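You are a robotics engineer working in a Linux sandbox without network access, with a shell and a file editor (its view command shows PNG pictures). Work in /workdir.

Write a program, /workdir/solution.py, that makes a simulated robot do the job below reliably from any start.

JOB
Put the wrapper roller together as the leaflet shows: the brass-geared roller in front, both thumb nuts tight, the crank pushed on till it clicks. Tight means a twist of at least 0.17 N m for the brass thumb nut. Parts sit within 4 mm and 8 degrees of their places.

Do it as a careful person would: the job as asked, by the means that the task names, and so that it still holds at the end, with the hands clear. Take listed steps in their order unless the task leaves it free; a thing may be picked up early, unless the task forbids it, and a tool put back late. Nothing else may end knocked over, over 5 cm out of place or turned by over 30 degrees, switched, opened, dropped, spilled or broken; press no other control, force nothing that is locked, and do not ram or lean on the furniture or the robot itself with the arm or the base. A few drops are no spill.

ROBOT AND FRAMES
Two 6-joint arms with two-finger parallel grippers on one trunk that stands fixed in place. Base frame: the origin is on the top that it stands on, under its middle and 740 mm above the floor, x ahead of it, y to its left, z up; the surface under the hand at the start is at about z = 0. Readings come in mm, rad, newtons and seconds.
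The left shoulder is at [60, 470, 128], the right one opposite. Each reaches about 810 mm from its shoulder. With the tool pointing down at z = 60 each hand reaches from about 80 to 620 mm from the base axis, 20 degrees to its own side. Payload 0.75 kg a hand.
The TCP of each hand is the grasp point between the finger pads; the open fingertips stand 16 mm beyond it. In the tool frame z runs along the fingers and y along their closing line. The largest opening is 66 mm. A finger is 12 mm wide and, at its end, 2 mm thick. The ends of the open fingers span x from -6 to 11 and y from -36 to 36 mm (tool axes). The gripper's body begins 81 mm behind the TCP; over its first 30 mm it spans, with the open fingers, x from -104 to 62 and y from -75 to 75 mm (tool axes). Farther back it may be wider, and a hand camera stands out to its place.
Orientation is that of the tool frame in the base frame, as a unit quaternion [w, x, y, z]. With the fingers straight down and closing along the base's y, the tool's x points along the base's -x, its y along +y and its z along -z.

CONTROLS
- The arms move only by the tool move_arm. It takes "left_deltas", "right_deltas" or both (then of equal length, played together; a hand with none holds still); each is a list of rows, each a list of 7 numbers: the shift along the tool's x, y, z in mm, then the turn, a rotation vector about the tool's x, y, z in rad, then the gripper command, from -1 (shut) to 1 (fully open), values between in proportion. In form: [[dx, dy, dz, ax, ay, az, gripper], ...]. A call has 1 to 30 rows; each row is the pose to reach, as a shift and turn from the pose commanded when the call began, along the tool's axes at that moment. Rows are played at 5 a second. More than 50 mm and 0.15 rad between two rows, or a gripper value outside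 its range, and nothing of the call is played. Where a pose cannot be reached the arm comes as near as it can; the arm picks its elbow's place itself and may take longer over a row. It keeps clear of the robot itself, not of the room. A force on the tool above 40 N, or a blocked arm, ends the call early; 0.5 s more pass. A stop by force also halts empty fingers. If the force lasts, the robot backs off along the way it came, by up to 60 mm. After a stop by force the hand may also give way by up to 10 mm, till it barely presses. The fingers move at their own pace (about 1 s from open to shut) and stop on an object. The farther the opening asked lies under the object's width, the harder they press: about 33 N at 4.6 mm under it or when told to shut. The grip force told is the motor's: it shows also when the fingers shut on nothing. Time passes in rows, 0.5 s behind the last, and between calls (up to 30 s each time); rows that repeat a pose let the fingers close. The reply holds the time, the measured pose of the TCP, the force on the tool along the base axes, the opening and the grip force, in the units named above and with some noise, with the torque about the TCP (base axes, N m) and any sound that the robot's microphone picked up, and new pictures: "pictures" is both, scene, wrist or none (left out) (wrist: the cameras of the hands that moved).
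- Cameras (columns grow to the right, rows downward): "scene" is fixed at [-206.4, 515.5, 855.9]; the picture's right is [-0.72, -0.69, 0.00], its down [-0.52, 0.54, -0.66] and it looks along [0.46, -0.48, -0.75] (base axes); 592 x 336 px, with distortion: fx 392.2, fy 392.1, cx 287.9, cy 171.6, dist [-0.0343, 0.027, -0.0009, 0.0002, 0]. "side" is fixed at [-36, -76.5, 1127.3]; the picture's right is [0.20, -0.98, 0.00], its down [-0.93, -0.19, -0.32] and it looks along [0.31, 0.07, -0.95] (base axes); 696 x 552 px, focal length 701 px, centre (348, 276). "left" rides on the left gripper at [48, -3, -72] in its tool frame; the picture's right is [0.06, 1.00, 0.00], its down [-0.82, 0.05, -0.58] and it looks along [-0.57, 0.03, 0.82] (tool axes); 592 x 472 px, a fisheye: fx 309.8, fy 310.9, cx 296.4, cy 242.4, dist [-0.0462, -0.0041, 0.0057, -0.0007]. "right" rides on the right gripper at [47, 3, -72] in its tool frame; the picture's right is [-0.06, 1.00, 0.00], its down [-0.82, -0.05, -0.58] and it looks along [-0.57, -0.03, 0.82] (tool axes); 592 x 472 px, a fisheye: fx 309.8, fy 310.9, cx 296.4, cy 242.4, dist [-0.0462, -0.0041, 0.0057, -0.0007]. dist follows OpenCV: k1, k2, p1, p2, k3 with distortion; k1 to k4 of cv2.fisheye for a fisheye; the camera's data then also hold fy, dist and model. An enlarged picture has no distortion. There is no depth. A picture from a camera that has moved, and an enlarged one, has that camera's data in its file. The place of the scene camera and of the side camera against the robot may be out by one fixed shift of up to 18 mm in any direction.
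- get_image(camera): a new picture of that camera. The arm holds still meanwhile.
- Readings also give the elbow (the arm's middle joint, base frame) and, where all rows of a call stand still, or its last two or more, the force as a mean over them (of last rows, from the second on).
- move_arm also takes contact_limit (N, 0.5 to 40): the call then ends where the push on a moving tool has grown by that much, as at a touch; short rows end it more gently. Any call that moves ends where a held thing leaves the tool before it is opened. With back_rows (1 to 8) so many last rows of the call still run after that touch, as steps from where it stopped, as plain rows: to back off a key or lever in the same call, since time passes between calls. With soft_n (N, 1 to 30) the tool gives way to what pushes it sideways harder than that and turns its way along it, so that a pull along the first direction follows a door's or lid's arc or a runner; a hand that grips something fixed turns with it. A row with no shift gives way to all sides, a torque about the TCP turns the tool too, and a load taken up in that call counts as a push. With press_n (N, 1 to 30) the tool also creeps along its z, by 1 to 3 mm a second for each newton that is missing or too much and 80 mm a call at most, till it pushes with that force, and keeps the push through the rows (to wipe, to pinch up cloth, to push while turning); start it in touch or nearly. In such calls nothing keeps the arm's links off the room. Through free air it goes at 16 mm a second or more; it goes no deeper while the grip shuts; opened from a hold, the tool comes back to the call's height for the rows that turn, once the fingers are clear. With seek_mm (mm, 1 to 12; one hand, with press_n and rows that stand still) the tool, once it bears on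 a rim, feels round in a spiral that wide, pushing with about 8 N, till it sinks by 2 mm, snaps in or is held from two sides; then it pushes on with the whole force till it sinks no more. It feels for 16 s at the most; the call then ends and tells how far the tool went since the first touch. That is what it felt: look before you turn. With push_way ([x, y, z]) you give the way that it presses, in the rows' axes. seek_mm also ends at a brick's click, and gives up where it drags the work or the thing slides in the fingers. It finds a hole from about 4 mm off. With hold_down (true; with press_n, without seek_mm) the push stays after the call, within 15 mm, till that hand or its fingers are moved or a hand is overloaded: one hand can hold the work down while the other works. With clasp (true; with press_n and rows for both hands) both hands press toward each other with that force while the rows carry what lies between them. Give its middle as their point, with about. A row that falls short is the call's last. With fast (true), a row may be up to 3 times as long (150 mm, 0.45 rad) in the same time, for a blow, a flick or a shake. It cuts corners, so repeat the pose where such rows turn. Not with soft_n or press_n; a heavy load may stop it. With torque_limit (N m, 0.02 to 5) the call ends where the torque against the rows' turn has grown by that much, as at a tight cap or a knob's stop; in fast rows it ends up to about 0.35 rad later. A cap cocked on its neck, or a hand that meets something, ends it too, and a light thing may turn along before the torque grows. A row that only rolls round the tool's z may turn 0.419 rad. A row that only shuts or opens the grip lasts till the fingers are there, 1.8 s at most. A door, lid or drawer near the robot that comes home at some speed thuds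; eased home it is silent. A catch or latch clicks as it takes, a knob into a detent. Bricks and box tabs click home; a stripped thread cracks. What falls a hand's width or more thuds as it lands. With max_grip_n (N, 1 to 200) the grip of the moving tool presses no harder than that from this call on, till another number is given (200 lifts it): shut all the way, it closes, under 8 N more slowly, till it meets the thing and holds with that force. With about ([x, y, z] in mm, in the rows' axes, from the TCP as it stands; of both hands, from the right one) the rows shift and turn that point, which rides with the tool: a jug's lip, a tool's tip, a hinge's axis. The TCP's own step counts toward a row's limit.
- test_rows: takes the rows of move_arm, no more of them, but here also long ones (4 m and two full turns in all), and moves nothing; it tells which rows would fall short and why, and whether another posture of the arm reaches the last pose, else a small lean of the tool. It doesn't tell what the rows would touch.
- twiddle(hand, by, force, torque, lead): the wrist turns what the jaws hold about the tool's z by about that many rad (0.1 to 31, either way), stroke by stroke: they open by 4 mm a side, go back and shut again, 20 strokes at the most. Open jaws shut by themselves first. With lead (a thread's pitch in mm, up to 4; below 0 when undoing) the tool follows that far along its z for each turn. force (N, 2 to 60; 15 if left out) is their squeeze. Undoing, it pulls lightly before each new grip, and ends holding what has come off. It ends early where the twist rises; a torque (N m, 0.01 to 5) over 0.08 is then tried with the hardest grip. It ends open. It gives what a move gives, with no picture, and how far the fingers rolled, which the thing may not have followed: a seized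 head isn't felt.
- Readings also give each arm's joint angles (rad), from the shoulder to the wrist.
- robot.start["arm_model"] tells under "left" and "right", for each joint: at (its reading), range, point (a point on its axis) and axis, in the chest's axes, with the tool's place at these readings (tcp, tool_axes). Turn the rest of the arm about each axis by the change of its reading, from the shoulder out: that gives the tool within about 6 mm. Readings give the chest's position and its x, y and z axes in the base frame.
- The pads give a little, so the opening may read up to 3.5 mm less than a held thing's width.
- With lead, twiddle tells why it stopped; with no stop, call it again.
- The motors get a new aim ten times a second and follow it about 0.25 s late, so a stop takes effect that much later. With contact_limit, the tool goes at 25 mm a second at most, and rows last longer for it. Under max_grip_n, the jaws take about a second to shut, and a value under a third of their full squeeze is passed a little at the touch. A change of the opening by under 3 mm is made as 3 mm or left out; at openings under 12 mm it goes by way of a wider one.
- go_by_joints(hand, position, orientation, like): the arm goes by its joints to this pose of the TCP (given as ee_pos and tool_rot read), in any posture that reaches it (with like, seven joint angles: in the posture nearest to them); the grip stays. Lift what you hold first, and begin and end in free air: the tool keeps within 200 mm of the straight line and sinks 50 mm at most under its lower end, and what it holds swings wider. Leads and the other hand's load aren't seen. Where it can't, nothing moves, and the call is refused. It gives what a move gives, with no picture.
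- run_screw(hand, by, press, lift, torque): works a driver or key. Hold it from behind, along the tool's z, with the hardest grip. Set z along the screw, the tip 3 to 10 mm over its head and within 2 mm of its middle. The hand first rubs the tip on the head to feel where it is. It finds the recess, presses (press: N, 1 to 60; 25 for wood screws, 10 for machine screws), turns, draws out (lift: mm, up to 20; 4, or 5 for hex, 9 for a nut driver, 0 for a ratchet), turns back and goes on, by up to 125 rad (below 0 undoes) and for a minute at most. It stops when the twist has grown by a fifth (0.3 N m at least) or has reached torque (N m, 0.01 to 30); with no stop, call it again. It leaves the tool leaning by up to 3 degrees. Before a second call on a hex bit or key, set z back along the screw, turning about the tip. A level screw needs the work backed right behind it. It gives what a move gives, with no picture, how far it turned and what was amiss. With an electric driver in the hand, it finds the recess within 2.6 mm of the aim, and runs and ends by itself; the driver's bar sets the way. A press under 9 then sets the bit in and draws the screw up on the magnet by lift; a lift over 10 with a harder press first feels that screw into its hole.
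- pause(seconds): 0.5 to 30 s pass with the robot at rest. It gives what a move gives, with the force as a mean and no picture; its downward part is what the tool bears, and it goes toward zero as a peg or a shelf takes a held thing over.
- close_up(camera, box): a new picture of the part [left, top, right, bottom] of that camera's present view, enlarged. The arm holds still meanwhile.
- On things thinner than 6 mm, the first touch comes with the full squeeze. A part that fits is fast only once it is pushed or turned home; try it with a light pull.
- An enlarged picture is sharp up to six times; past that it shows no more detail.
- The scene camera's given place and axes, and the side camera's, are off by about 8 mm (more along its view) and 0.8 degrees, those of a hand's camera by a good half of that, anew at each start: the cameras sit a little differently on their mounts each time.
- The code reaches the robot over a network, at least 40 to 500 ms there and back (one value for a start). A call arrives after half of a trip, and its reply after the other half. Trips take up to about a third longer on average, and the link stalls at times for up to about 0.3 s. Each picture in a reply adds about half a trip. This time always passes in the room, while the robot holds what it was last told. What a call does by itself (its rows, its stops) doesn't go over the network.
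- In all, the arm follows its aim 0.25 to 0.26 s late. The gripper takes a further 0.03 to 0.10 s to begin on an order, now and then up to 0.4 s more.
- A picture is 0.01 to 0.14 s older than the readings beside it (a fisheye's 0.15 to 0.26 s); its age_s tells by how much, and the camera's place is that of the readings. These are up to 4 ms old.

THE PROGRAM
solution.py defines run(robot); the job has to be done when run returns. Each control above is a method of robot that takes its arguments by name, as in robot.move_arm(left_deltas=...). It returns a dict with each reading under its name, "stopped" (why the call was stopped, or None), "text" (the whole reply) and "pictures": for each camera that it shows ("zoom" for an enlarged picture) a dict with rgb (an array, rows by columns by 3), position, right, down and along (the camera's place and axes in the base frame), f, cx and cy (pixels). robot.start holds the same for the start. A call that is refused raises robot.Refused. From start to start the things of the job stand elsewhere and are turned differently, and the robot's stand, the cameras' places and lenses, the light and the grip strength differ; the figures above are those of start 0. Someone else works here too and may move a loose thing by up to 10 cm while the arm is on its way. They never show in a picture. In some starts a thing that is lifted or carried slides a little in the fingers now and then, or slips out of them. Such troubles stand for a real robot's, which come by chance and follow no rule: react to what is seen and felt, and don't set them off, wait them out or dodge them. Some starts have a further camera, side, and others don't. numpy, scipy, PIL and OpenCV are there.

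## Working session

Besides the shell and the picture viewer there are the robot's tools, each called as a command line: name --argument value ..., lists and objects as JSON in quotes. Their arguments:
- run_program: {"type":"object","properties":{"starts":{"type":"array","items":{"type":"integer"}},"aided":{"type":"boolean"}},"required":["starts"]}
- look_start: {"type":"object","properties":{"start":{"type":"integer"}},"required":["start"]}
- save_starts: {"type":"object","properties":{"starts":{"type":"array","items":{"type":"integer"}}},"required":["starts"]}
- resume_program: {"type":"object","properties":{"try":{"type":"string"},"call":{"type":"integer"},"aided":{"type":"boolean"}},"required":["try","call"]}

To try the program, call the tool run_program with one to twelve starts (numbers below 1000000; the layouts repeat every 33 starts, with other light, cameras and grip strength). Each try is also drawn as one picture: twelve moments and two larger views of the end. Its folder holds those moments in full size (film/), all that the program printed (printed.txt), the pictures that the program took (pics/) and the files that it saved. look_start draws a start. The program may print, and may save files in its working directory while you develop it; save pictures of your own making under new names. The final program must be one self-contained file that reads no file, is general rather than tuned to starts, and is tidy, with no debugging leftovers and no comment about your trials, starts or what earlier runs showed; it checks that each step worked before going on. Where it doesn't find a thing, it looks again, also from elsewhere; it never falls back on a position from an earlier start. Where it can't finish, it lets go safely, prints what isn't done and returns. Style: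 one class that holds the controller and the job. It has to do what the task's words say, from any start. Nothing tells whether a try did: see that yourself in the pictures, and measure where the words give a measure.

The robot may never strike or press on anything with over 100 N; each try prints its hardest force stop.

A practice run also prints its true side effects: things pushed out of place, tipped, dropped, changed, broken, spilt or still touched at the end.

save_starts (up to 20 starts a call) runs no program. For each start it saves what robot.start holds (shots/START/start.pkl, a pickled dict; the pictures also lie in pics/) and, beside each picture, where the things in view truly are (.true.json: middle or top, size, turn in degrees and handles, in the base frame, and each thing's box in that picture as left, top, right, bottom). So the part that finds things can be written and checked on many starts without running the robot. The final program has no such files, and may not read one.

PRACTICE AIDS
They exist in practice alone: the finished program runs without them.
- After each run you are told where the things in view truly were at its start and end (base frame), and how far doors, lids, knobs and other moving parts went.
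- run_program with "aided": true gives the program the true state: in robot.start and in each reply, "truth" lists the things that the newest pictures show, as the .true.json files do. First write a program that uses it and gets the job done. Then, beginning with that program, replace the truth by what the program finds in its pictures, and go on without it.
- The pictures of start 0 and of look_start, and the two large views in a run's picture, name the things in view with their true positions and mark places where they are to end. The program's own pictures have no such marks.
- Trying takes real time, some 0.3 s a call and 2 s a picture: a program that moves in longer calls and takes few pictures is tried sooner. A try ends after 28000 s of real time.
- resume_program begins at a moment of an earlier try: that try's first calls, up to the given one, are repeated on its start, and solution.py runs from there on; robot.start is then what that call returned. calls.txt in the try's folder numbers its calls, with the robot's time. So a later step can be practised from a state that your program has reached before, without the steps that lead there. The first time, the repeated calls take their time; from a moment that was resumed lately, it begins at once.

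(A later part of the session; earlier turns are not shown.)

run_program --starts '[0]' --aided true

```text
start 0: the program ran to its end; ended at 5 s after 8 calls; force stops 0; side effects: none; picture: runs/005_start0/film.png
truly, at the start (base frame, mm): steel flour pan middle [225.0, 285.0, 18.0], turned -153.0 degrees; white wiper bar middle [515.0, -290.0, 23.0], turned -90.0 degrees; drive roller middle [490.0, 281.0, 25.0], turned 0.0 degrees; blue bearing block middle [294.0, 120.0, 23.0], turned -177.0 degrees; white wiper bar middle [558.0, -355.0, 4.0], turned 87.0 degrees; idler roller middle [420.0, 292.0, 25.0], turned 0.0 degrees; blue bearing block middle [225.0, 32.0, 19.0], turned 83.0 degrees; yellow hopper middle [179.0, -300.0, 26.0], turned -51.0 degrees; grey gear guard middle [375.0, -195.0, 58.0], turned -90.0 degrees; brass thumb nut middle [275.0, -85.0, 17.0], turned -90.0 degrees; brass thumb nut middle [269.0, -139.0, 17.0], turned -77.0 degrees; crank middle [400.0, -317.0, 19.0], turned 0.0 degrees; red roller frame middle [415.0, 14.0, 77.0], turned -90.0 degrees; green drying board middle [385.0, 0.0, 11.0], turned -90.0 degrees; wrapper roller leaflet middle [640.0, 68.0, 133.0], turned -90.0 degrees
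truly, at the end (base frame, mm): steel flour pan middle [225.0, 285.0, 18.0], turned -153.0 degrees; white wiper bar middle [515.0, -290.0, 23.0], turned -90.0 degrees; drive roller middle [490.0, 281.0, 25.0], turned 0.0 degrees; blue bearing block middle [294.0, 120.0, 23.0], turned -177.0 degrees; white wiper bar middle [558.0, -355.0, 4.0], turned 87.0 degrees; idler roller middle [420.0, 292.0, 25.0], turned 0.0 degrees; blue bearing block middle [225.0, 32.0, 19.0], turned 83.0 degrees; yellow hopper middle [179.0, -300.0, 26.0], turned -51.0 degrees; grey gear guard middle [375.0, -195.0, 58.0], turned -90.0 degrees; brass thumb nut middle [275.0, -85.0, 17.0], turned -90.0 degrees; brass thumb nut middle [269.0, -139.0, 17.0], turned -77.0 degrees; crank middle [400.0, -317.0, 19.0], turned 0.0 degrees; red roller frame middle [415.0, 14.0, 77.0], turned -90.0 degrees; delivery label middle [295.0, -650.0, 75.0], turned -90.0 degrees; wrapper roller leaflet middle [640.0, 68.0, 133.0], turned -90.0 degrees; green drying board middle [385.0, 0.0, 11.0], turned -90.0 degrees
'right_ft_torque': <class 'list'>, 'right_finger_gap': <class 'float'>, 'right_grip_force': <class 'float'>, 'right_joint angles': <class 'list'>, 'right_elbow': <class 'list'>, "right joints allow a turn about the tool's z of": <class 'list'>, 'chest position': <class 'list'>, 'chest axes': <class 'list'>, 'truth': <class 'list'>, 'pictures': dict_keys(['scene', 'right'])}
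4.97 times; it has an f, cx and cy of its own
{'position': array([ -36. ,  -76.5, 1127.3]), 'right': array([ 0.2042, -0.9789,  0.    ]), 'down': array([-0.928 , -0.1936, -0.3182]), 'along': array([ 0.3115,  0.065 , -0.948 ]), 'f': 3486.5, 'cx': 646.3, 'cy': 1372.1, 'age_s': 0.092, 'rgb': (552, 696, 3)}
4.90 times; it has an f, cx and cy of its own
{'position': array([ -36. ,  -76.5, 1127.3]), 'right': array([ 0.2042, -0.9789,  0.    ]), 'down': array([-0.928 , -0.1936, -0.3182]), 'along': array([ 0.3115,  0.065 , -0.948 ]), 'f': 3437.4, 'cx': -9.8, 'cy': 1352.8, 'age_s': 0.088, 'rgb': (552, 696, 3)}
4.97 times; it has an f, cx and cy of its own
{'position': array([ -36. ,  -76.5, 1127.3]), 'right': array([ 0.2042, -0.9789,  0.    ]), 'down': array([-0.928 , -0.1936, -0.3182]), 'along': array([ 0.3115,  0.065 , -0.948 ]), 'f': 3486.5, 'cx': 646.3, 'cy': 1044.1, 'age_s': 0.084, 'rgb': (552, 696, 3)}
4.90 times; it has an f, cx and cy of its own
{'position': array([ -36. ,  -76.5, 1127.3]), 'right': array([ 0.2042, -0.9789,  0.    ]), 'down': array([-0.928 , -0.1936, -0.3182]), 'along': array([ 0.3115,  0.065 , -0.948 ]), 'f': 3437.4, 'cx': -9.8, 'cy': 1033.3, 'age_s': 0.06, 'rgb': (552, 696, 3)}
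3.98 times; it has an f, cx and cy of its own
{'position': array([ -36. ,  -76.5, 1127.3]), 'right': array([ 0.2042, -0.9789,  0.    ]), 'down': array([-0.928 , -0.1936, -0.3182]), 'along': array([ 0.3115,  0.065 , -0.948 ]), 'f': 2789.2, 'cx': 330.1, 'cy': 548.4, 'age_s': 0.056, 'rgb': (552, 696, 3)}
4.09 times; it has an f, cx and cy of its own
{'position': array([ -36. ,  -76.5, 1127.3]), 'right': array([ 0.2042, -0.9789,  0.    ]), 'down': array([-0.928 , -0.1936, -0.3182]), 'along': array([ 0.3115,  0.065 , -0.948 ]), 'f': 2871.2, 'cx': 933.5, 'cy': 720.2, 'age_s': 0.099, 'rgb': (552, 696, 3)}
3.66 times; it has an f, cx and cy of its own
{'position': array([ -36. ,  -76.5, 1127.3]), 'right': array([ 0.2042, -0.9789,  0.    ]), 'down': array([-0.928 , -0.1936, -0.3182]), 'along': array([ 0.3115,  0.065 , -0.948 ]), 'f': 2569.0, 'cx': -373.6, 'cy': 444.5, 'age_s': 0.096, 'rgb': (552, 696, 3)}
```

```bash
cd /workdir; ls -R runs/005_start0 | head -80; head -c 6000 runs/005_start0/printed.txt; cat runs/005_start0/calls.txt
```

```text
runs/005_start0:
calls.txt
film
film.png
pics
printed.txt
solution.py

runs/005_start0/film:
00_0s.png
01_0s.png
02_0s.png
03_3s.png
04_3s.png
05_3s.png
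06_3s.png
07_3s.png
08_3s.png
09_5s.png
10_5s.png
11_5s.png

runs/005_start0/pics:
000_left.json
000_left.png
000_right.json
000_right.png
000_scene.json
000_scene.png
000_side.json
000_side.png
001_right.json
001_right.png
001_scene.json
001_scene.png
002_zoom.json
002_zoom.png
003_zoom.json
003_zoom.png
004_zoom.json
004_zoom.png
005_zoom.json
005_zoom.png
006_zoom.json
006_zoom.png
007_zoom.json
007_zoom.png
008_zoom.json
008_zoom.png
/workdir/runs/005_start0 ['.link', 'solution.py', 'printed.txt', 'pics'] 3.13.15 (main, Aug  5 2026, 12:25:43) [GCC 15.3.0] 2
['Refused', 'start']
dict_keys(['stopped', 'text', 'time_s', 'left_ee_pos', 'left_tool_rot', 'left_ft_force', 'left_ft_torque', 'left_finger_gap', 'left_grip_force', 'left_joint angles', 'left_elbow', 'right_ee_pos', 'right_tool_rot', 'right_ft_force', 'right_ft_torque', 'right_finger_gap', 'right_grip_force', 'right_joint angles', 'right_elbow', 'chest position', 'chest axes', 'truth', 'pictures', 'arm_model'])
[{'name': 'steel flour pan', 'centre': [225.0, 285.0, 18.0], 'size': [152.0, 100.0, 20.0], 'yaw': -153.0, 'tilt': 5, 'foot_top_z': [0.0, 35.0], 'handles': [[203.0, 328.0, 20.0]]}, {'name': 'white wiper bar', 'centre': [515.0, -290.0, 23.0], 'size': [204.0, 8.0, 30.0], 'yaw': -90.0, 'tilt': 0, 'foot_top_z': [8.0, 38.0]}, {'name': 'drive roller', 'centre': [490.0, 281.0, 25.0], 'size': [30.0, 30.0, 239.0], 'yaw': 0.0, 'tilt': 90, 'foot_top_z': [8.0, 42.0]}, {'name': 'blue bearing block', 'centre': [294.0, 120.0, 23.0], 'size': [20.0, 92.0, 29.0], 'yaw': -177.0, 'tilt': 0, 'foot_top_z': [8.0, 37.0]}, {'name': 'white wiper bar', 'centre': [558.0, -355.0, 4.0], 'size': [204.0, 8.0, 30.0], 'yaw': 87.0, 'tilt': 90, 'foot_top_z': [0.0, 8.0]}, {'name': 'idler roller', 'centre': [420.0, 292.0, 25.0], 'size': [30.0,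 30.0, 217.0], 'yaw': 0.0, 'tilt': 90, 'foot_top_z': [8.0, 42.0]}, {'name': 'blue bearing block', 'centre': [225.0, 32.0, 19.0], 'size': [20.0, 92.0, 29.0], 'yaw': 83.0, 'tilt': 15, 'foot_top_z': [-7.0, 45.0]}, {'name': 'yellow hopper', 'centre': [179.0, -300.0, 26.0], 'size': [153.0, 94.0, 44.0], 'yaw': -51.0, 'tilt': 5, 'foot_top_z': [0.0, 52.0], 'handles': [[226.0, -359.0, 40.0]]}, {'name': 'grey gear guard', 'centre': [375.0, -195.0, 58.0], 'size': [24.0, 84.0, 100.0], 'yaw': -90.0, 'tilt': 0, 'foot_top_z': [8.0, 108.0]}, {'name': 'brass thumb nut', 'centre': [275.0, -85.0, 17.0], 'size': [24.0, 22.0, 18.0], 'yaw': -90.0, 'tilt': 0, 'foot_top_z': [8.0, 26.0]}, {'name': 'brass thumb nut', 'centre': [269.0, -139.0, 17.0], 'size': [24.0, 22.0, 18.0], 'yaw': -77.0, 'tilt': 0, 'foot_top_z': [8.0, 26.0]}, {'name': 'crank', 'centre': [400.0, -317.0, 19.0], 'size': [78.0, 22.0, 85.0], 'yaw': 0.0, 'tilt': 90, 'foot_top_z': [8.0, 30.0]}, {'name': 'red roller frame', 'centre': [415.0, 14.0, 77.0], 'size': [248.0, 130.0, 138.0], 'yaw': -90.0, 'tilt': 0, 'foot_top_z': [8.0, 146.0]}, {'name': 'green drying board', 'centre': [385.0, 0.0, 11.0], 'size': [840.0, 310.0, 22.0], 'yaw': -90.0, 'tilt': 0, 'foot_top_z': [0.0, 22.0]}, {'name': 'wrapper roller leaflet', 'centre': [640.0, 68.0, 133.0], 'size': [420.0, 193.0, 265.0], 'yaw': -90.0, 'tilt': 0, 'foot_top_z': [0.0, 265.0]}]
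time_s: 2.6
left_ee_pos: [374.9, 290.3, 249.8]
left_tool_rot: [-0.008, 0.002, 1.0, 0.006]
left_ft_force: [0.6, -0.8, -0.1]
left_ft_torque: [-0.08, -0.01, -0.03]
left_finger_gap: 66.0
left_grip_force: 0.0
left_joint angles: [0.52, 0.026, 0.0, 1.466, -0.002, 1.669, 0.515]
left_elbow: [119.0, 436.0, 426.0]
right_ee_pos: [291.2, -348.0, 275.7]
right_tool_rot: [-0.007, -0.003, 1.0, -0.004]
right_ft_force: [4.2, 2.1, 3.5]
right_ft_torque: [0.08, -0.1, -0.08]
right_finger_gap: 66.0
right_grip_force: 0.0
right_joint angles: [0.487, -0.302, 0.0, 1.728, -0.002, 1.733, 0.482]
right_elbow: [32.1, -484.9, 432.0]
right joints allow a turn about the tool's z of: [2.443, -3.491]
chest position: [0.1, 0.0, 127.8]
chest axes: [[1.0, 0.0, 0.0], [0.0, 1.0, 0.0], [0.0, 0.0, 1.0]]
{'stopped': <class 'NoneType'>, 'text': <class 'str'>, 'time_s': <class 'float'>, 'left_ee_pos': <class 'list'>, 'left_tool_rot': <class 'list'>, 'left_ft_force': <class 'list'>, 'left_ft_torque': <class 'list'>, 'left_finger_gap': <class 'float'>, 'left_grip_force': <class 'float'>, 'left_joint angles': <class 'list'>, 'left_elbow': <class 'list'>, 'right_ee_pos': <class 'list'>, 'right_tool_rot': <class 'list'>, 'right_ft_force': <class 'list'>, 'right_ft_torque': <class 'list'>, 'right_finger_gap': <class 'float'>, 'right_grip_force': <class 'float'>, 'right_joint angles': <class 'list'>, 'right_elbow': <class 'list'>, "right joints allow a turn about the tool's z of": <class 'list'>, 'chest position': <class 'list'>, 'chest axes': <class 'list'>, 'truth': <class 'list'>, 'pictures': dict_keys(['scene', 'right'])}
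4.97 times; it has an f, cx and cy of its own
{'position': array([ -36. ,  -76.5, 1127.3]), 'right': array([ 0.2042, -0.9789,  0.    ]), 'down': array([-0.928 , -0.1936, -0.3182]), 'along': array([ 0.3115,  0.065 , -0.948 ]), 'f': 3486.5, 'cx': 646.3, 'cy': 1372.1, 'age_s': 0.092, 'rgb': (552, 696, 3)}
4.90 times; it has an f, cx and cy of its own
{'position': array([ -36. ,  -76.5, 1127.3]), 'right': array([ 0.2042, -0.9789,  0.    ]), 'down': array([-0.928 , -0.1936, -0.3182]), 'along': array([ 0.3115,  0.065 , -0.948 ]), 'f': 3437.4, 'cx': -9.8, 'cy': 1352.8, 'age_s': 0.088, 'rgb': (552, 696, 3)}
4.97 times; it has an f, cx and cy of its own
{'position': array([ -36. ,  -76.5, 1127.3]), 'right': array([ 0.2042, -0.9789,  0.    ]), 'down': array([-0.928 , -0.1936, -0.3182]), 'along': array([ 0.3115,  0.065 , -0.948 ]), 'f': 3486.5, 'cx': 646.3, 'cy': 1044.1, 'age_s': 0.084, 'rgb': (552, 696, 3)}
4.90 times; it has an f, cx and cy of its own
{'position': array([ -36. ,  -76.5, 1127.3]), 'right': array([ 0.2042, -0.9789,  0.    ]), 'down': array([-0.928 , -0.1936, -0.3182]), 'along': array([ 0.3115,  0.065 , -0.948 ]), 'f': 3437.4, 'cx': -9.8, 'cy': 1033.3, 'age_s': 0.06, 'rgb': (552, 696, 3)}
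3.98 times; it has an f, cx and cy of its own
{'position': array([ -36. ,  -76.5, 1127.3]), 'right': array([ 0.2042, -0.9789,  0.    ]), 'down': array([-0.928 , -0.1936, -0.3182]), 'along': array([ 0.3115,  0.065 , -0.948 ]), 'f': 2789.2, 'cx': 330.1, 'cy': 548.4, 'age_s': 0.056, 'rgb': (552, 696, 3)}
4.09 times; it has an f, cx and cy of its own
{'position': array([ -36. ,  -76.5, 1127.3]), 'right': array([ 0.2042, -0.9789,  0.    ]), 'do1 2.6 s move_arm
2 3.0 s close_up
3 3.3 s close_up
4 3.7 s close_up
5 4.0 s close_up
6 4.3 s close_up
7 4.6 s close_up
8 4.9 s close_up
```

View /workdir/runs/005_start0/film.png

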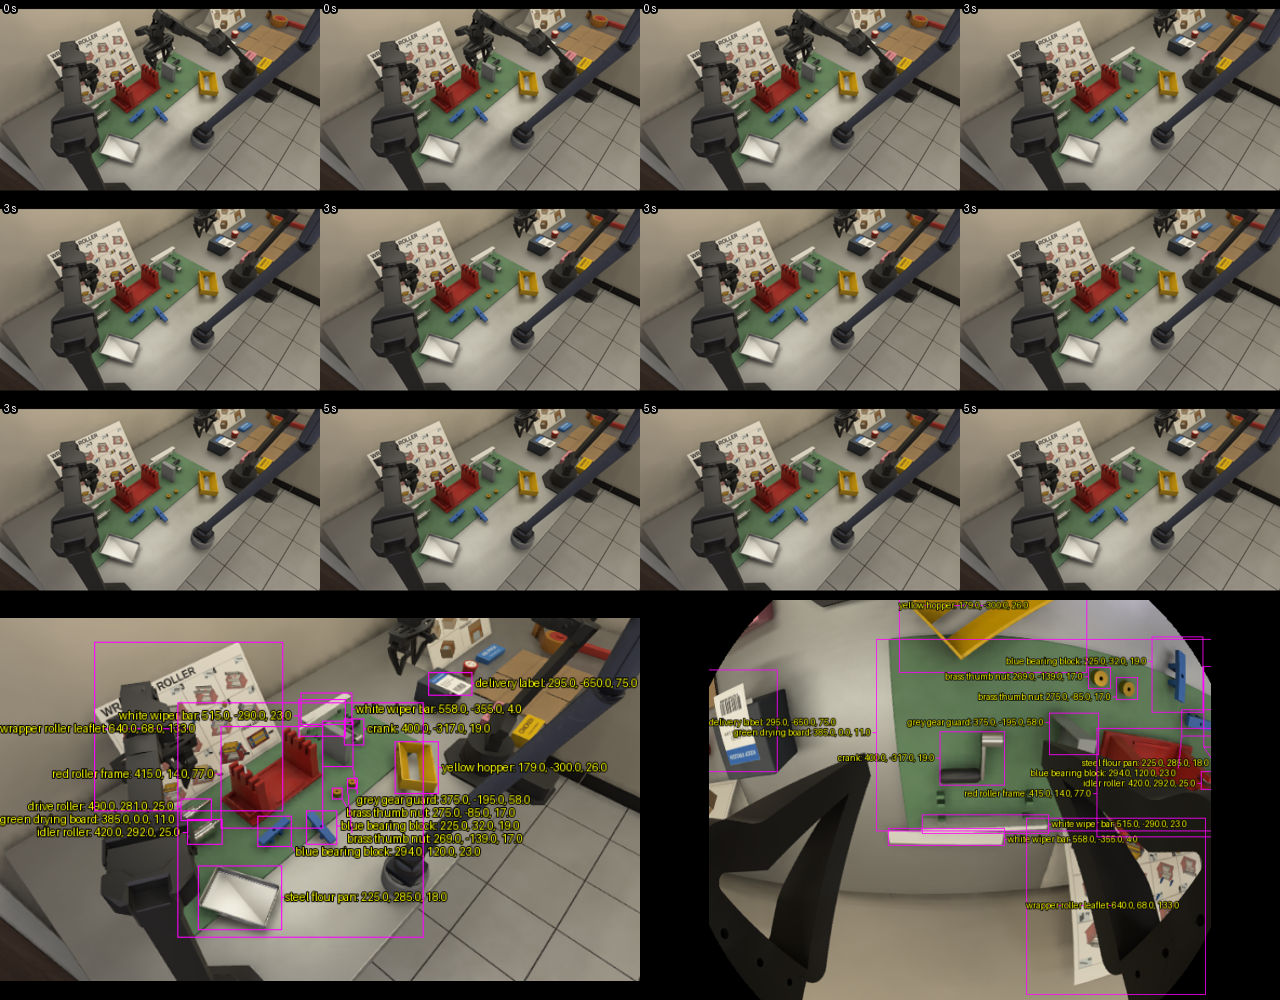

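```bash
cd /workdir; cat > tools/mont.py <<'E'
import sys,cv2,numpy as np
def montage(files,out,cols=2,scale=1.0):
    ims=[cv2.imread(f) if isinstance(f,str) else f for f in files]
    ims=[cv2.resize(i,None,fx=scale,fy=scale,interpolation=cv2.INTER_AREA if scale<1 else cv2.INTER_CUBIC) for i in ims]
    h=max(i.shape[0] for i in ims); w=max(i.shape[1] for i in ims)
    rows=(len(ims)+cols-1)//cols
    M=np.zeros((rows*h,cols*w,3),np.uint8)
    for k,i in enumerate(ims):
        r,c=divmod(k,cols); M[r*h:r*h+i.shape[0],c*w:c*w+i.shape[1]]=i
        if isinstance(files[k],str): cv2.putText(M,'/'.join(files[k].split('/')[-3::2])[-28:],(c*w+3,r*h+12),0,0.4,(0,255,255),1)
    cv2.imwrite(out,M)
if __name__=='__main__':
    montage(sys.argv[4:],sys.argv[1],int(sys.argv[2]),float(sys.argv[3]))
E
mkdir -p v; python3 tools/mont.py v/a.png 2 1 runs/005_start0/pics/00[2-5]_zoom.png;  python3 tools/mont.py v/b.png 2 1 runs/005_start0/pics/00[6-8]_zoom.png
```

```text
(no output)
```

View /workdir/v/a.png

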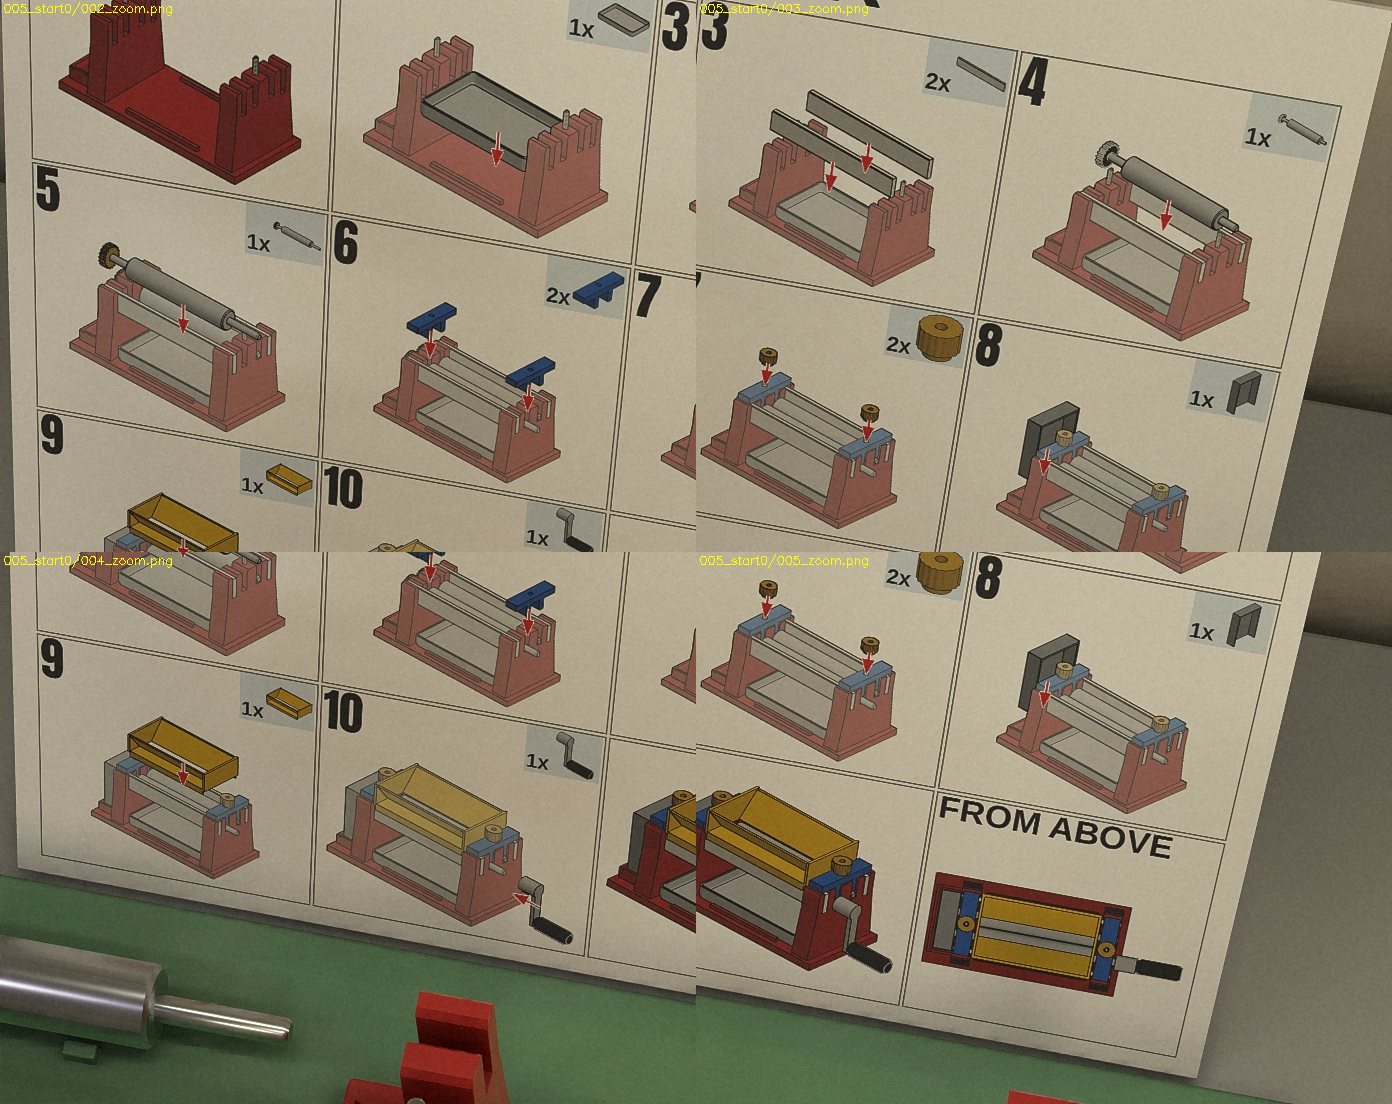

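View /workdir/v/b.png

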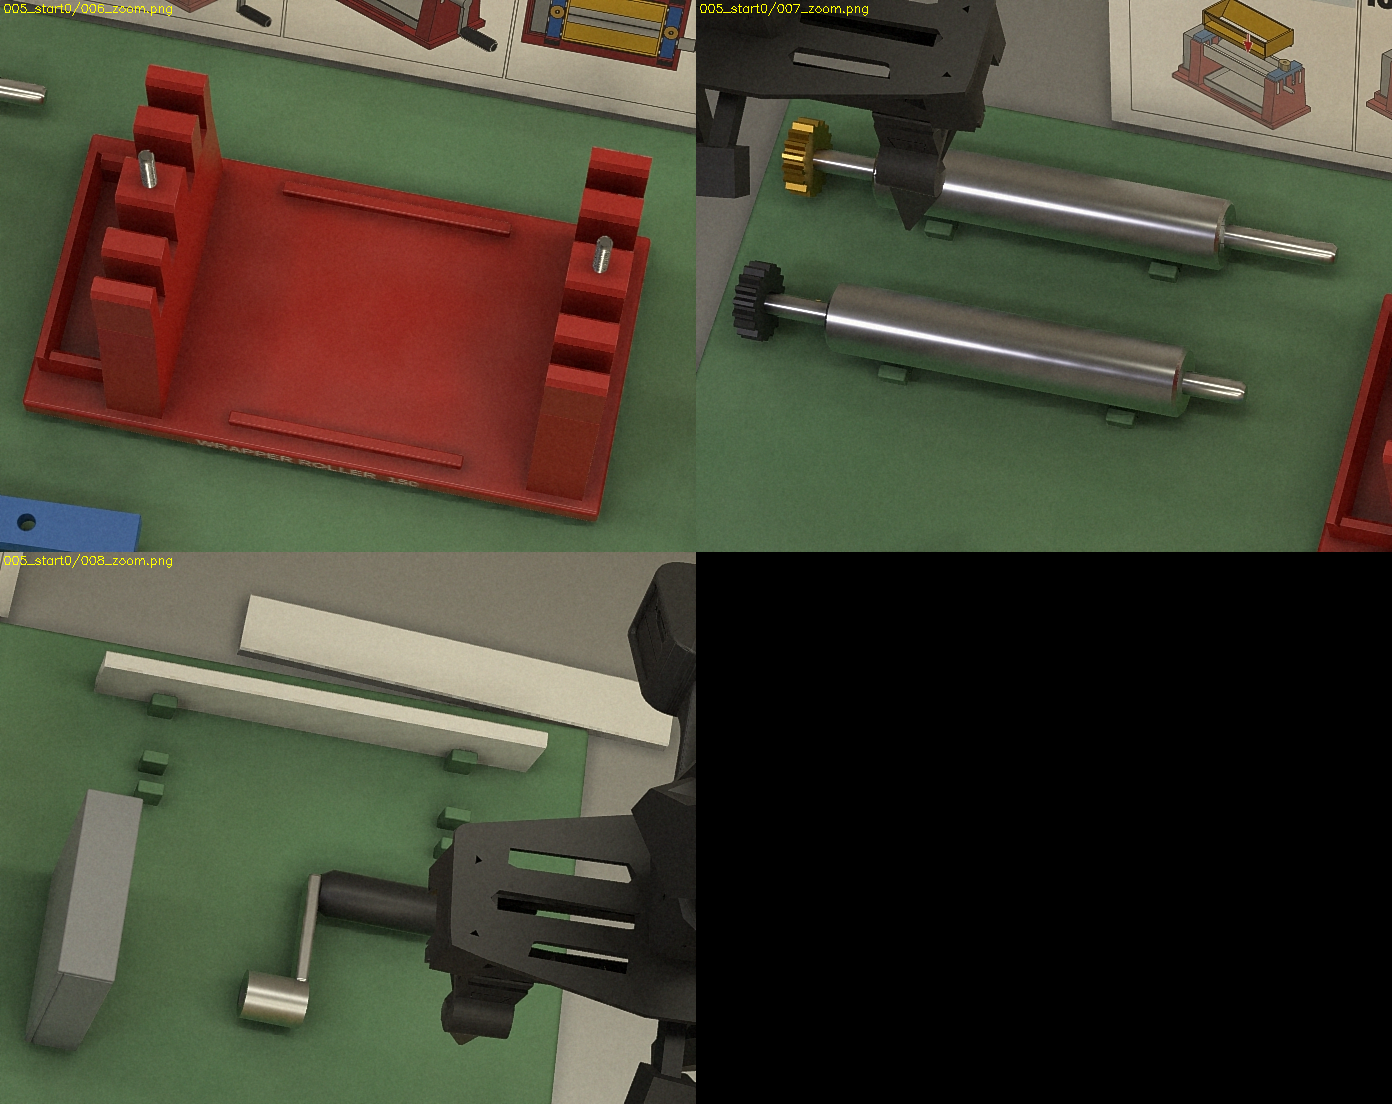

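```bash
cd /workdir; python3 tools/mont.py v/a.png 4 0.62 $(for s in 2 3 4 6 7 8 9 13 15 19 25 26; do echo shots/$s/pics/000_side.png; done); python3 tools/mont.py v/b.png 4 0.7 $(for s in 2 3 4 6 7 8 9 13 15 19 25 26 33 34 35 36; do echo shots/$s/pics/000_scene.png; done); python3 - <<'E'
import pickle,numpy as np
for s in range(0,42,2):
    d=pickle.load(open(f'shots/{s}/start.pkl','rb'))
    p=d['pictures']
    print(s,d['left_ee_pos'],d['right_ee_pos'],[ (c,p[c]['position'].round().tolist(),p[c]['f'],p[c]['rgb'].shape[:2]) for c in ('scene','side') if c in p], p['left']['f'],p['left']['cx'],p['left']['cy'],p['left']['rgb'].shape[:2], d['arm_model']['left']['point'][0])
E
```

```text
0 [374.8, 290.1, 249.8] [287.2, -28.6, 266.9] [('scene', [-206.0, 516.0, 856.0], 392.2, (336, 592)), ('side', [-36.0, -76.0, 1127.0], 701.3, (552, 696))] 309.8 296.4 242.4 (472, 592) [60.0, 470.0, -48.0]
2 [311.6, 168.9, 281.1] [395.9, -468.3, 276.0] [('scene', [87.0, -658.0, 889.0], 397.2, (336, 592)), ('side', [-98.0, -82.0, 1078.0], 677.9, (552, 696))] 309.8 296.4 242.4 (472, 592) [60.0, 470.0, -48.0]
4 [307.1, 285.1, 275.7] [300.3, -470.1, 324.1] [('scene', [-288.0, 529.0, 793.0], 397.5, (336, 592)), ('side', [-107.0, -20.0, 1093.0], 578.1, (552, 696))] 309.8 296.4 242.4 (472, 592) [60.0, 470.0, -48.0]
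6 [302.7, 184.0, 271.4] [395.9, -469.7, 265.9] [('scene', [-348.0, -618.0, 775.0], 439.5, (336, 592)), ('side', [-47.0, 223.0, 1128.0], 616.8, (552, 696))] 309.8 296.4 242.4 (472, 592) [60.0, 470.0, -48.0]
8 [287.3, 26.9, 247.8] [396.0, -470.7, 241.4] [('scene', [-297.0, -737.0, 1186.0], 439.5, (336, 592)), ('side', [-97.0, -32.0, 1092.0], 715.6, (552, 696))] 309.8 296.4 242.4 (472, 592) [60.0, 470.0, -48.0]
10 [308.8, 172.8, 249.1] [325.5, -136.0, 248.2] [('scene', [-218.0, -1241.0, 1317.0], 439.5, (336, 592)), ('side', [77.0, -111.0, 1132.0], 642.2, (552, 696))] 309.8 296.4 242.4 (472, 592) [60.0, 470.0, -48.0]
12 [309.6, 281.9, 312.0] [287.2, -21.3, 247.3] [('scene', [565.0, -595.0, 849.0], 303.0, (336, 592)), ('side', [39.0, -4.0, 1130.0], 636.7, (552, 696))] 309.8 296.4 242.4 (472, 592) [60.0, 470.0, -48.0]
14 [302.7, 289.2, 295.5] [348.1, -54.3, 247.2] [('scene', [-172.0, 520.0, 893.0], 400.5, (336, 592)), ('side', [-96.0, -216.0, 1070.0], 640.7, (552, 696))] 309.8 296.4 242.4 (472, 592) [60.0, 470.0, -48.0]
16 [301.8, 184.9, 249.2] [395.0, -468.9, 241.5] [('scene', [-240.0, -1186.0, 1395.0], 439.5, (336, 592)), ('side', [-82.0, -123.0, 1090.0], 604.8, (552, 696))] 309.8 296.4 242.4 (472, 592) [60.0, 470.0, -48.0]
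18 [287.9, 207.0, 294.7] [282.3, -56.0, 279.8] [('scene', [-350.0, 1144.0, 1308.0], 439.5, (336, 592)), ('side', [-126.0, 279.0, 1419.0], 758.3, (552, 696))] 309.8 296.4 242.4 (472, 592) [60.0, 470.0, -48.0]
20 [365.7, 346.7, 249.9] [395.5, -471.4, 242.7] [('scene', [-175.0, -460.0, 970.0], 421.4, (336, 592)), ('side', [-171.0, 56.0, 1463.0], 758.3, (552, 696))] 309.8 296.4 242.4 (472, 592) [60.0, 470.0, -48.0]
22 [307.7, 174.2, 248.7] [343.8, -74.9, 247.8] [('scene', [579.0, 737.0, 669.0], 362.3, (336, 592)), ('side', [23.0, 135.0, 1088.0], 656.0, (552, 696))] 309.8 296.4 242.4 (472, 592) [60.0, 470.0, -48.0]
24 [299.8, 188.6, 290.1] [285.0, -42.6, 269.9] [('scene', [567.0, -1064.0, 832.0], 439.5, (336, 592)), ('side', [-10.0, -247.0, 1050.0], 612.7, (552, 696))] 309.8 296.4 242.4 (472, 592) [60.0, 470.0, -48.0]
26 [263.9, 118.2, 293.0] [338.4, -97.1, 247.5] [('scene', [-283.0, 554.0, 1216.0], 439.5, (336, 592)), ('side', [73.0, -376.0, 1061.0], 634.1, (552, 696))] 309.8 296.4 242.4 (472, 592) [60.0, 470.0, -48.0]
28 [333.0, 254.3, 249.9] [347.3, -57.7, 247.0] [('scene', [-544.0, 1070.0, 1278.0], 439.5, (336, 592)), ('side', [26.0, -241.0, 1092.0], 659.1, (552, 696))] 309.8 296.4 242.4 (472, 592) [60.0, 470.0, -48.0]
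30 [310.9, 281.1, 323.9] [300.4, -469.9, 324.1] [('scene', [-270.0, -789.0, 1083.0], 439.5, (336, 592)), ('side', [1.0, -34.0, 1097.0], 607.8, (552, 696))] 309.8 296.4 242.4 (472, 592) [60.0, 470.0, -48.0]
32 [335.9, 303.9, 287.4] [349.3, -50.9, 248.0] [('scene', [123.0, 605.0, 924.0], 373.5, (336, 592)), ('side', [-102.0, 24.0, 1072.0], 758.3, (552, 696))] 309.8 296.4 242.4 (472, 592) [60.0, 470.0, -48.0]
34 [299.0, 188.8, 249.5] [340.5, -90.2, 248.1] [('scene', [-272.0, -544.0, 783.0], 409.2, (336, 592)), ('side', [-146.0, -243.0, 1412.0], 758.3, (552, 696))] 309.8 296.4 242.4 (472, 592) [60.0, 470.0, -48.0]
36 [283.5, 308.9, 320.7] [300.3, -470.2, 323.9] [('scene', [-374.0, -805.0, 1079.0], 439.5, (336, 592)), ('side', [15.0, -77.0, 1168.0], 565.2, (552, 696))] 309.8 296.4 242.4 (472, 592) [60.0, 470.0, -48.0]
38 [428.6, 394.7, 249.3] [300.3, -469.6, 324.2] [('scene', [-117.0, 408.0, 939.0], 422.2, (336, 592)), ('side', [64.0, -238.0, 1096.0], 653.5, (552, 696))] 309.8 296.4 242.4 (472, 592) [60.0, 470.0, -48.0]
40 [324.6, 264.2, 249.9] [287.1, -18.5, 246.9] [('scene', [-231.0, -727.0, 680.0], 439.5, (336, 592)), ('side', [-7.0, 43.0, 1137.0], 627.2, (552, 696))] 309.8 296.4 242.4 (472, 592) [60.0, 470.0, -48.0]
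```

View /workdir/v/a.png

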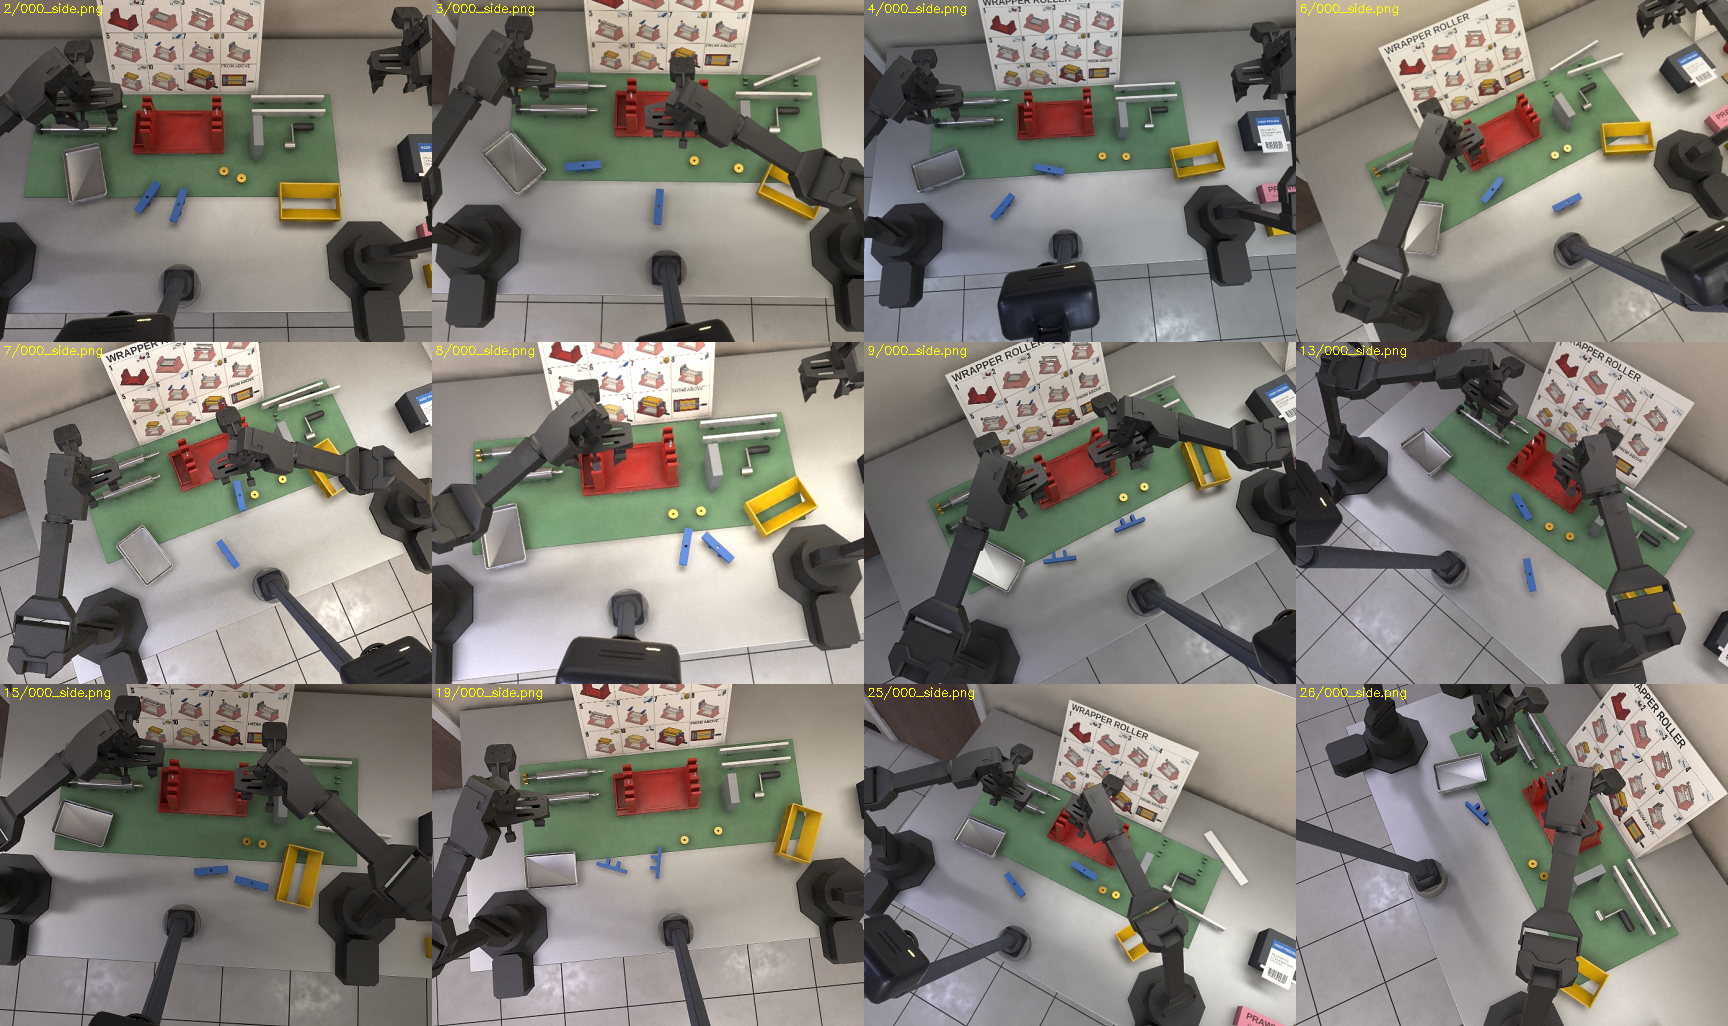

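View /workdir/v/b.png

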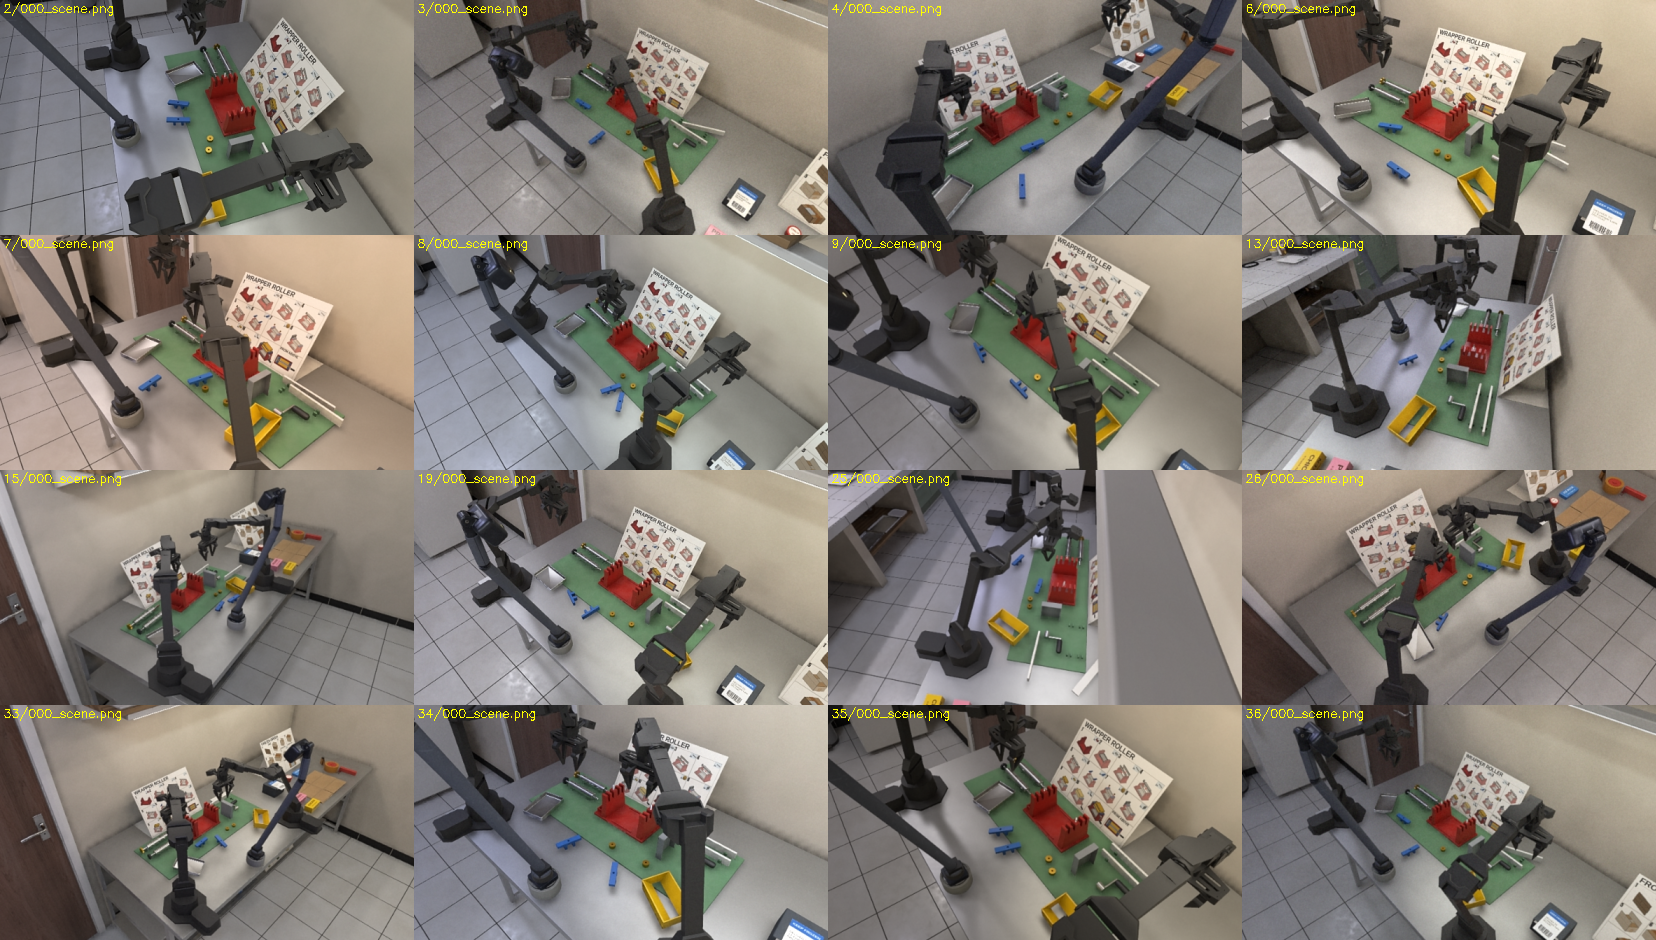

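```bash
cd /workdir; cat > tools/dev.py <<'E'
"""development helper: plain motion and logging"""
import numpy as np, pickle, cv2
from scipy.spatial.transform import Rotation as Rot
def T(p=(0,0,0),R=np.eye(3)):
    M=np.eye(4); M[:3,:3]=R; M[:3,3]=p; return M
def inv(M):
    return T(-M[:3,:3].T@M[:3,3],M[:3,:3].T)
def rv(v): return Rot.from_rotvec(v).as_matrix()
def vr(R): return Rot.from_matrix(R).as_rotvec()
def q2R(q): return Rot.from_quat([q[1],q[2],q[3],q[0]]).as_matrix()
def R2q(R):
    x,y,z,w=Rot.from_matrix(R).as_quat(); return [float(w),float(x),float(y),float(z)]
DOWN=np.diag([-1.,1,-1])
def orient(yaw=0,pitch=0):
    """yaw: heading (deg) that the camera looks to; pitch: fingers lean forward"""
    return rv([0,0,np.radians(yaw)])@rv([0,-np.radians(pitch),0])@DOWN
CAM={'left':np.array([48,-3,-72.]),'right':np.array([47,3,-72.])}
def look(hand,target,dist,yaw,elev):
    """tool pose so that the camera looks at target from dist, heading yaw, looking down by elev deg"""
    R=orient(yaw,90-elev-35)
    a=R@np.array([-0.57,0.03 if hand=='left' else -0.03,0.82]); a/=np.linalg.norm(a)
    return T(np.array(target)-a*dist-R@CAM[hand],R)
class Dev:
    def __init__(s,robot):
        s.r=robot; s.last=robot.start; s.log=[]
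        s.cmd={h:s.pose(h) for h in ('left','right')}; s.grip={'left':1,'right':1}
        s.keep(robot.start,'start')
    def keep(s,r,tag):
        s.last=r if 'left_ee_pos' in r else s.last
        s.log.append(dict(tag=tag,reply={k:v for k,v in r.items()},cmd={h:s.cmd[h].copy() for h in s.cmd},state={k:v for k,v in s.last.items() if k not in('pictures','text')}))
    def pose(s,h): return T(s.last[h+'_ee_pos'],q2R(s.last[h+'_tool_rot']))
    def goto(s,h,G,grip=None,step=45,rstep=.14,hold=0,tag='',**kw):
        if grip is not None: s.grip[h]=grip
        C=s.cmd[h]; D=inv(C)@G; w=vr(D[:3,:3])
        n=max(1,int(np.ceil(max(np.linalg.norm(D[:3,3])/step,np.linalg.norm(w)/rstep))))
        P=[C@T(D[:3,3]*k/n,rv(w*k/n)) for k in range(1,n+1)]+[G]*hold
        for i in range(0,len(P),30):
            rows=[]
            for p in P[i:i+30]:
                d=inv(s.cmd[h])@p; rows.append([*map(float,d[:3,3]),*map(float,vr(d[:3,:3])),float(s.grip[h])])
            r=s.r.move_arm(**{h+'_deltas':rows},pictures='none',**kw); s.cmd[h]=P[i:i+30][-1]; s.keep(r,tag)
            if r['stopped']:
                print('STOP',r['stopped']); s.cmd[h]=s.pose(h); break
        return r
    def joints(s,h,G,like=None):
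        kw={} if like is None else dict(like=[float(x) for x in like])
        r=s.r.go_by_joints(hand=h,position=[float(x) for x in G[:3,3]],orientation=R2q(G[:3,:3]),**kw); s.cmd[h]=G; s.keep(r,'joints'); return r
    def pic(s,cam,tag=''):
        r=s.r.get_image(camera=cam); s.keep(r,tag); return r['pictures'][cam]
    def zoom(s,cam,box,tag=''):
        r=s.r.close_up(camera=cam,box=[int(b) for b in box]); s.keep(r,tag+':'+cam); return r['pictures']['zoom']
    def save(s): pickle.dump(s.log,open('log.pkl','wb'))
E
cat > solution.py <<'E'
import sys; sys.path.insert(0,'/workdir/tools')
from dev import *
def run(robot):
    d=Dev(robot)
    def view(h,target,dist,yaw,elev,tag,z=(2,)):
        G=look(h,target,dist,yaw,elev)
        up=d.cmd[h].copy(); up[2,3]=max(up[2,3],230); d.goto(h,up)
        up=G.copy(); up[2,3]=max(up[2,3],230); d.goto(h,up)
        r=d.goto(h,G,hold=2)
        print(tag,G[:3,3].round(),r[h+'_ee_pos'],np.degrees(vr(d.pose(h)[:3,:3]@G[:3,:3].T)).round(2),r[h+'_joint angles'],r[h+'_ft_force'])
        d.pic(h,tag)
        for k in z:
            w,hh=296/k,236/k
            d.zoom(h,[296-w,236-hh,296+w,236+hh],tag)
    try:
        d.goto('right',T((300,-400,260),orient(0)))
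        view('left',(415,90,90),260,-90,30,'lcheek',(1.6,))
        view('left',(415,60,90),300,-60,45,'frameL',(1.3,))
        view('left',(415,40,70),300,-30,60,'frameL2',(1.3,))
        view('left',(455,370,25),200,0,70,'gears',(1.7,))
        view('left',(455,190,25),200,0,70,'shafts',(1.7,))
        view('left',(241,323,18),260,-30,70,'pan',(1.5,))
        view('left',(169,82,15),200,-70,50,'block',(2,))
        d.goto('left',T((300,400,260),orient(0)))
        view('right',(415,-90,100),300,90,35,'rcheek',(1.6,))
        view('right',(415,-20,70),300,30,60,'frameR',(1.3,))
        view('right',(375,-195,60),260,30,50,'guard',(1.7,))
        view('right',(400,-317,20),220,0,70,'crank',(1.7,))
        view('right',(208,-315,26),260,30,70,'hopper',(1.5,))
        view('right',(279,-183,17),170,30,50,'nut',(4,))
    finally: d.save()
E
```

```text
(no output)
```

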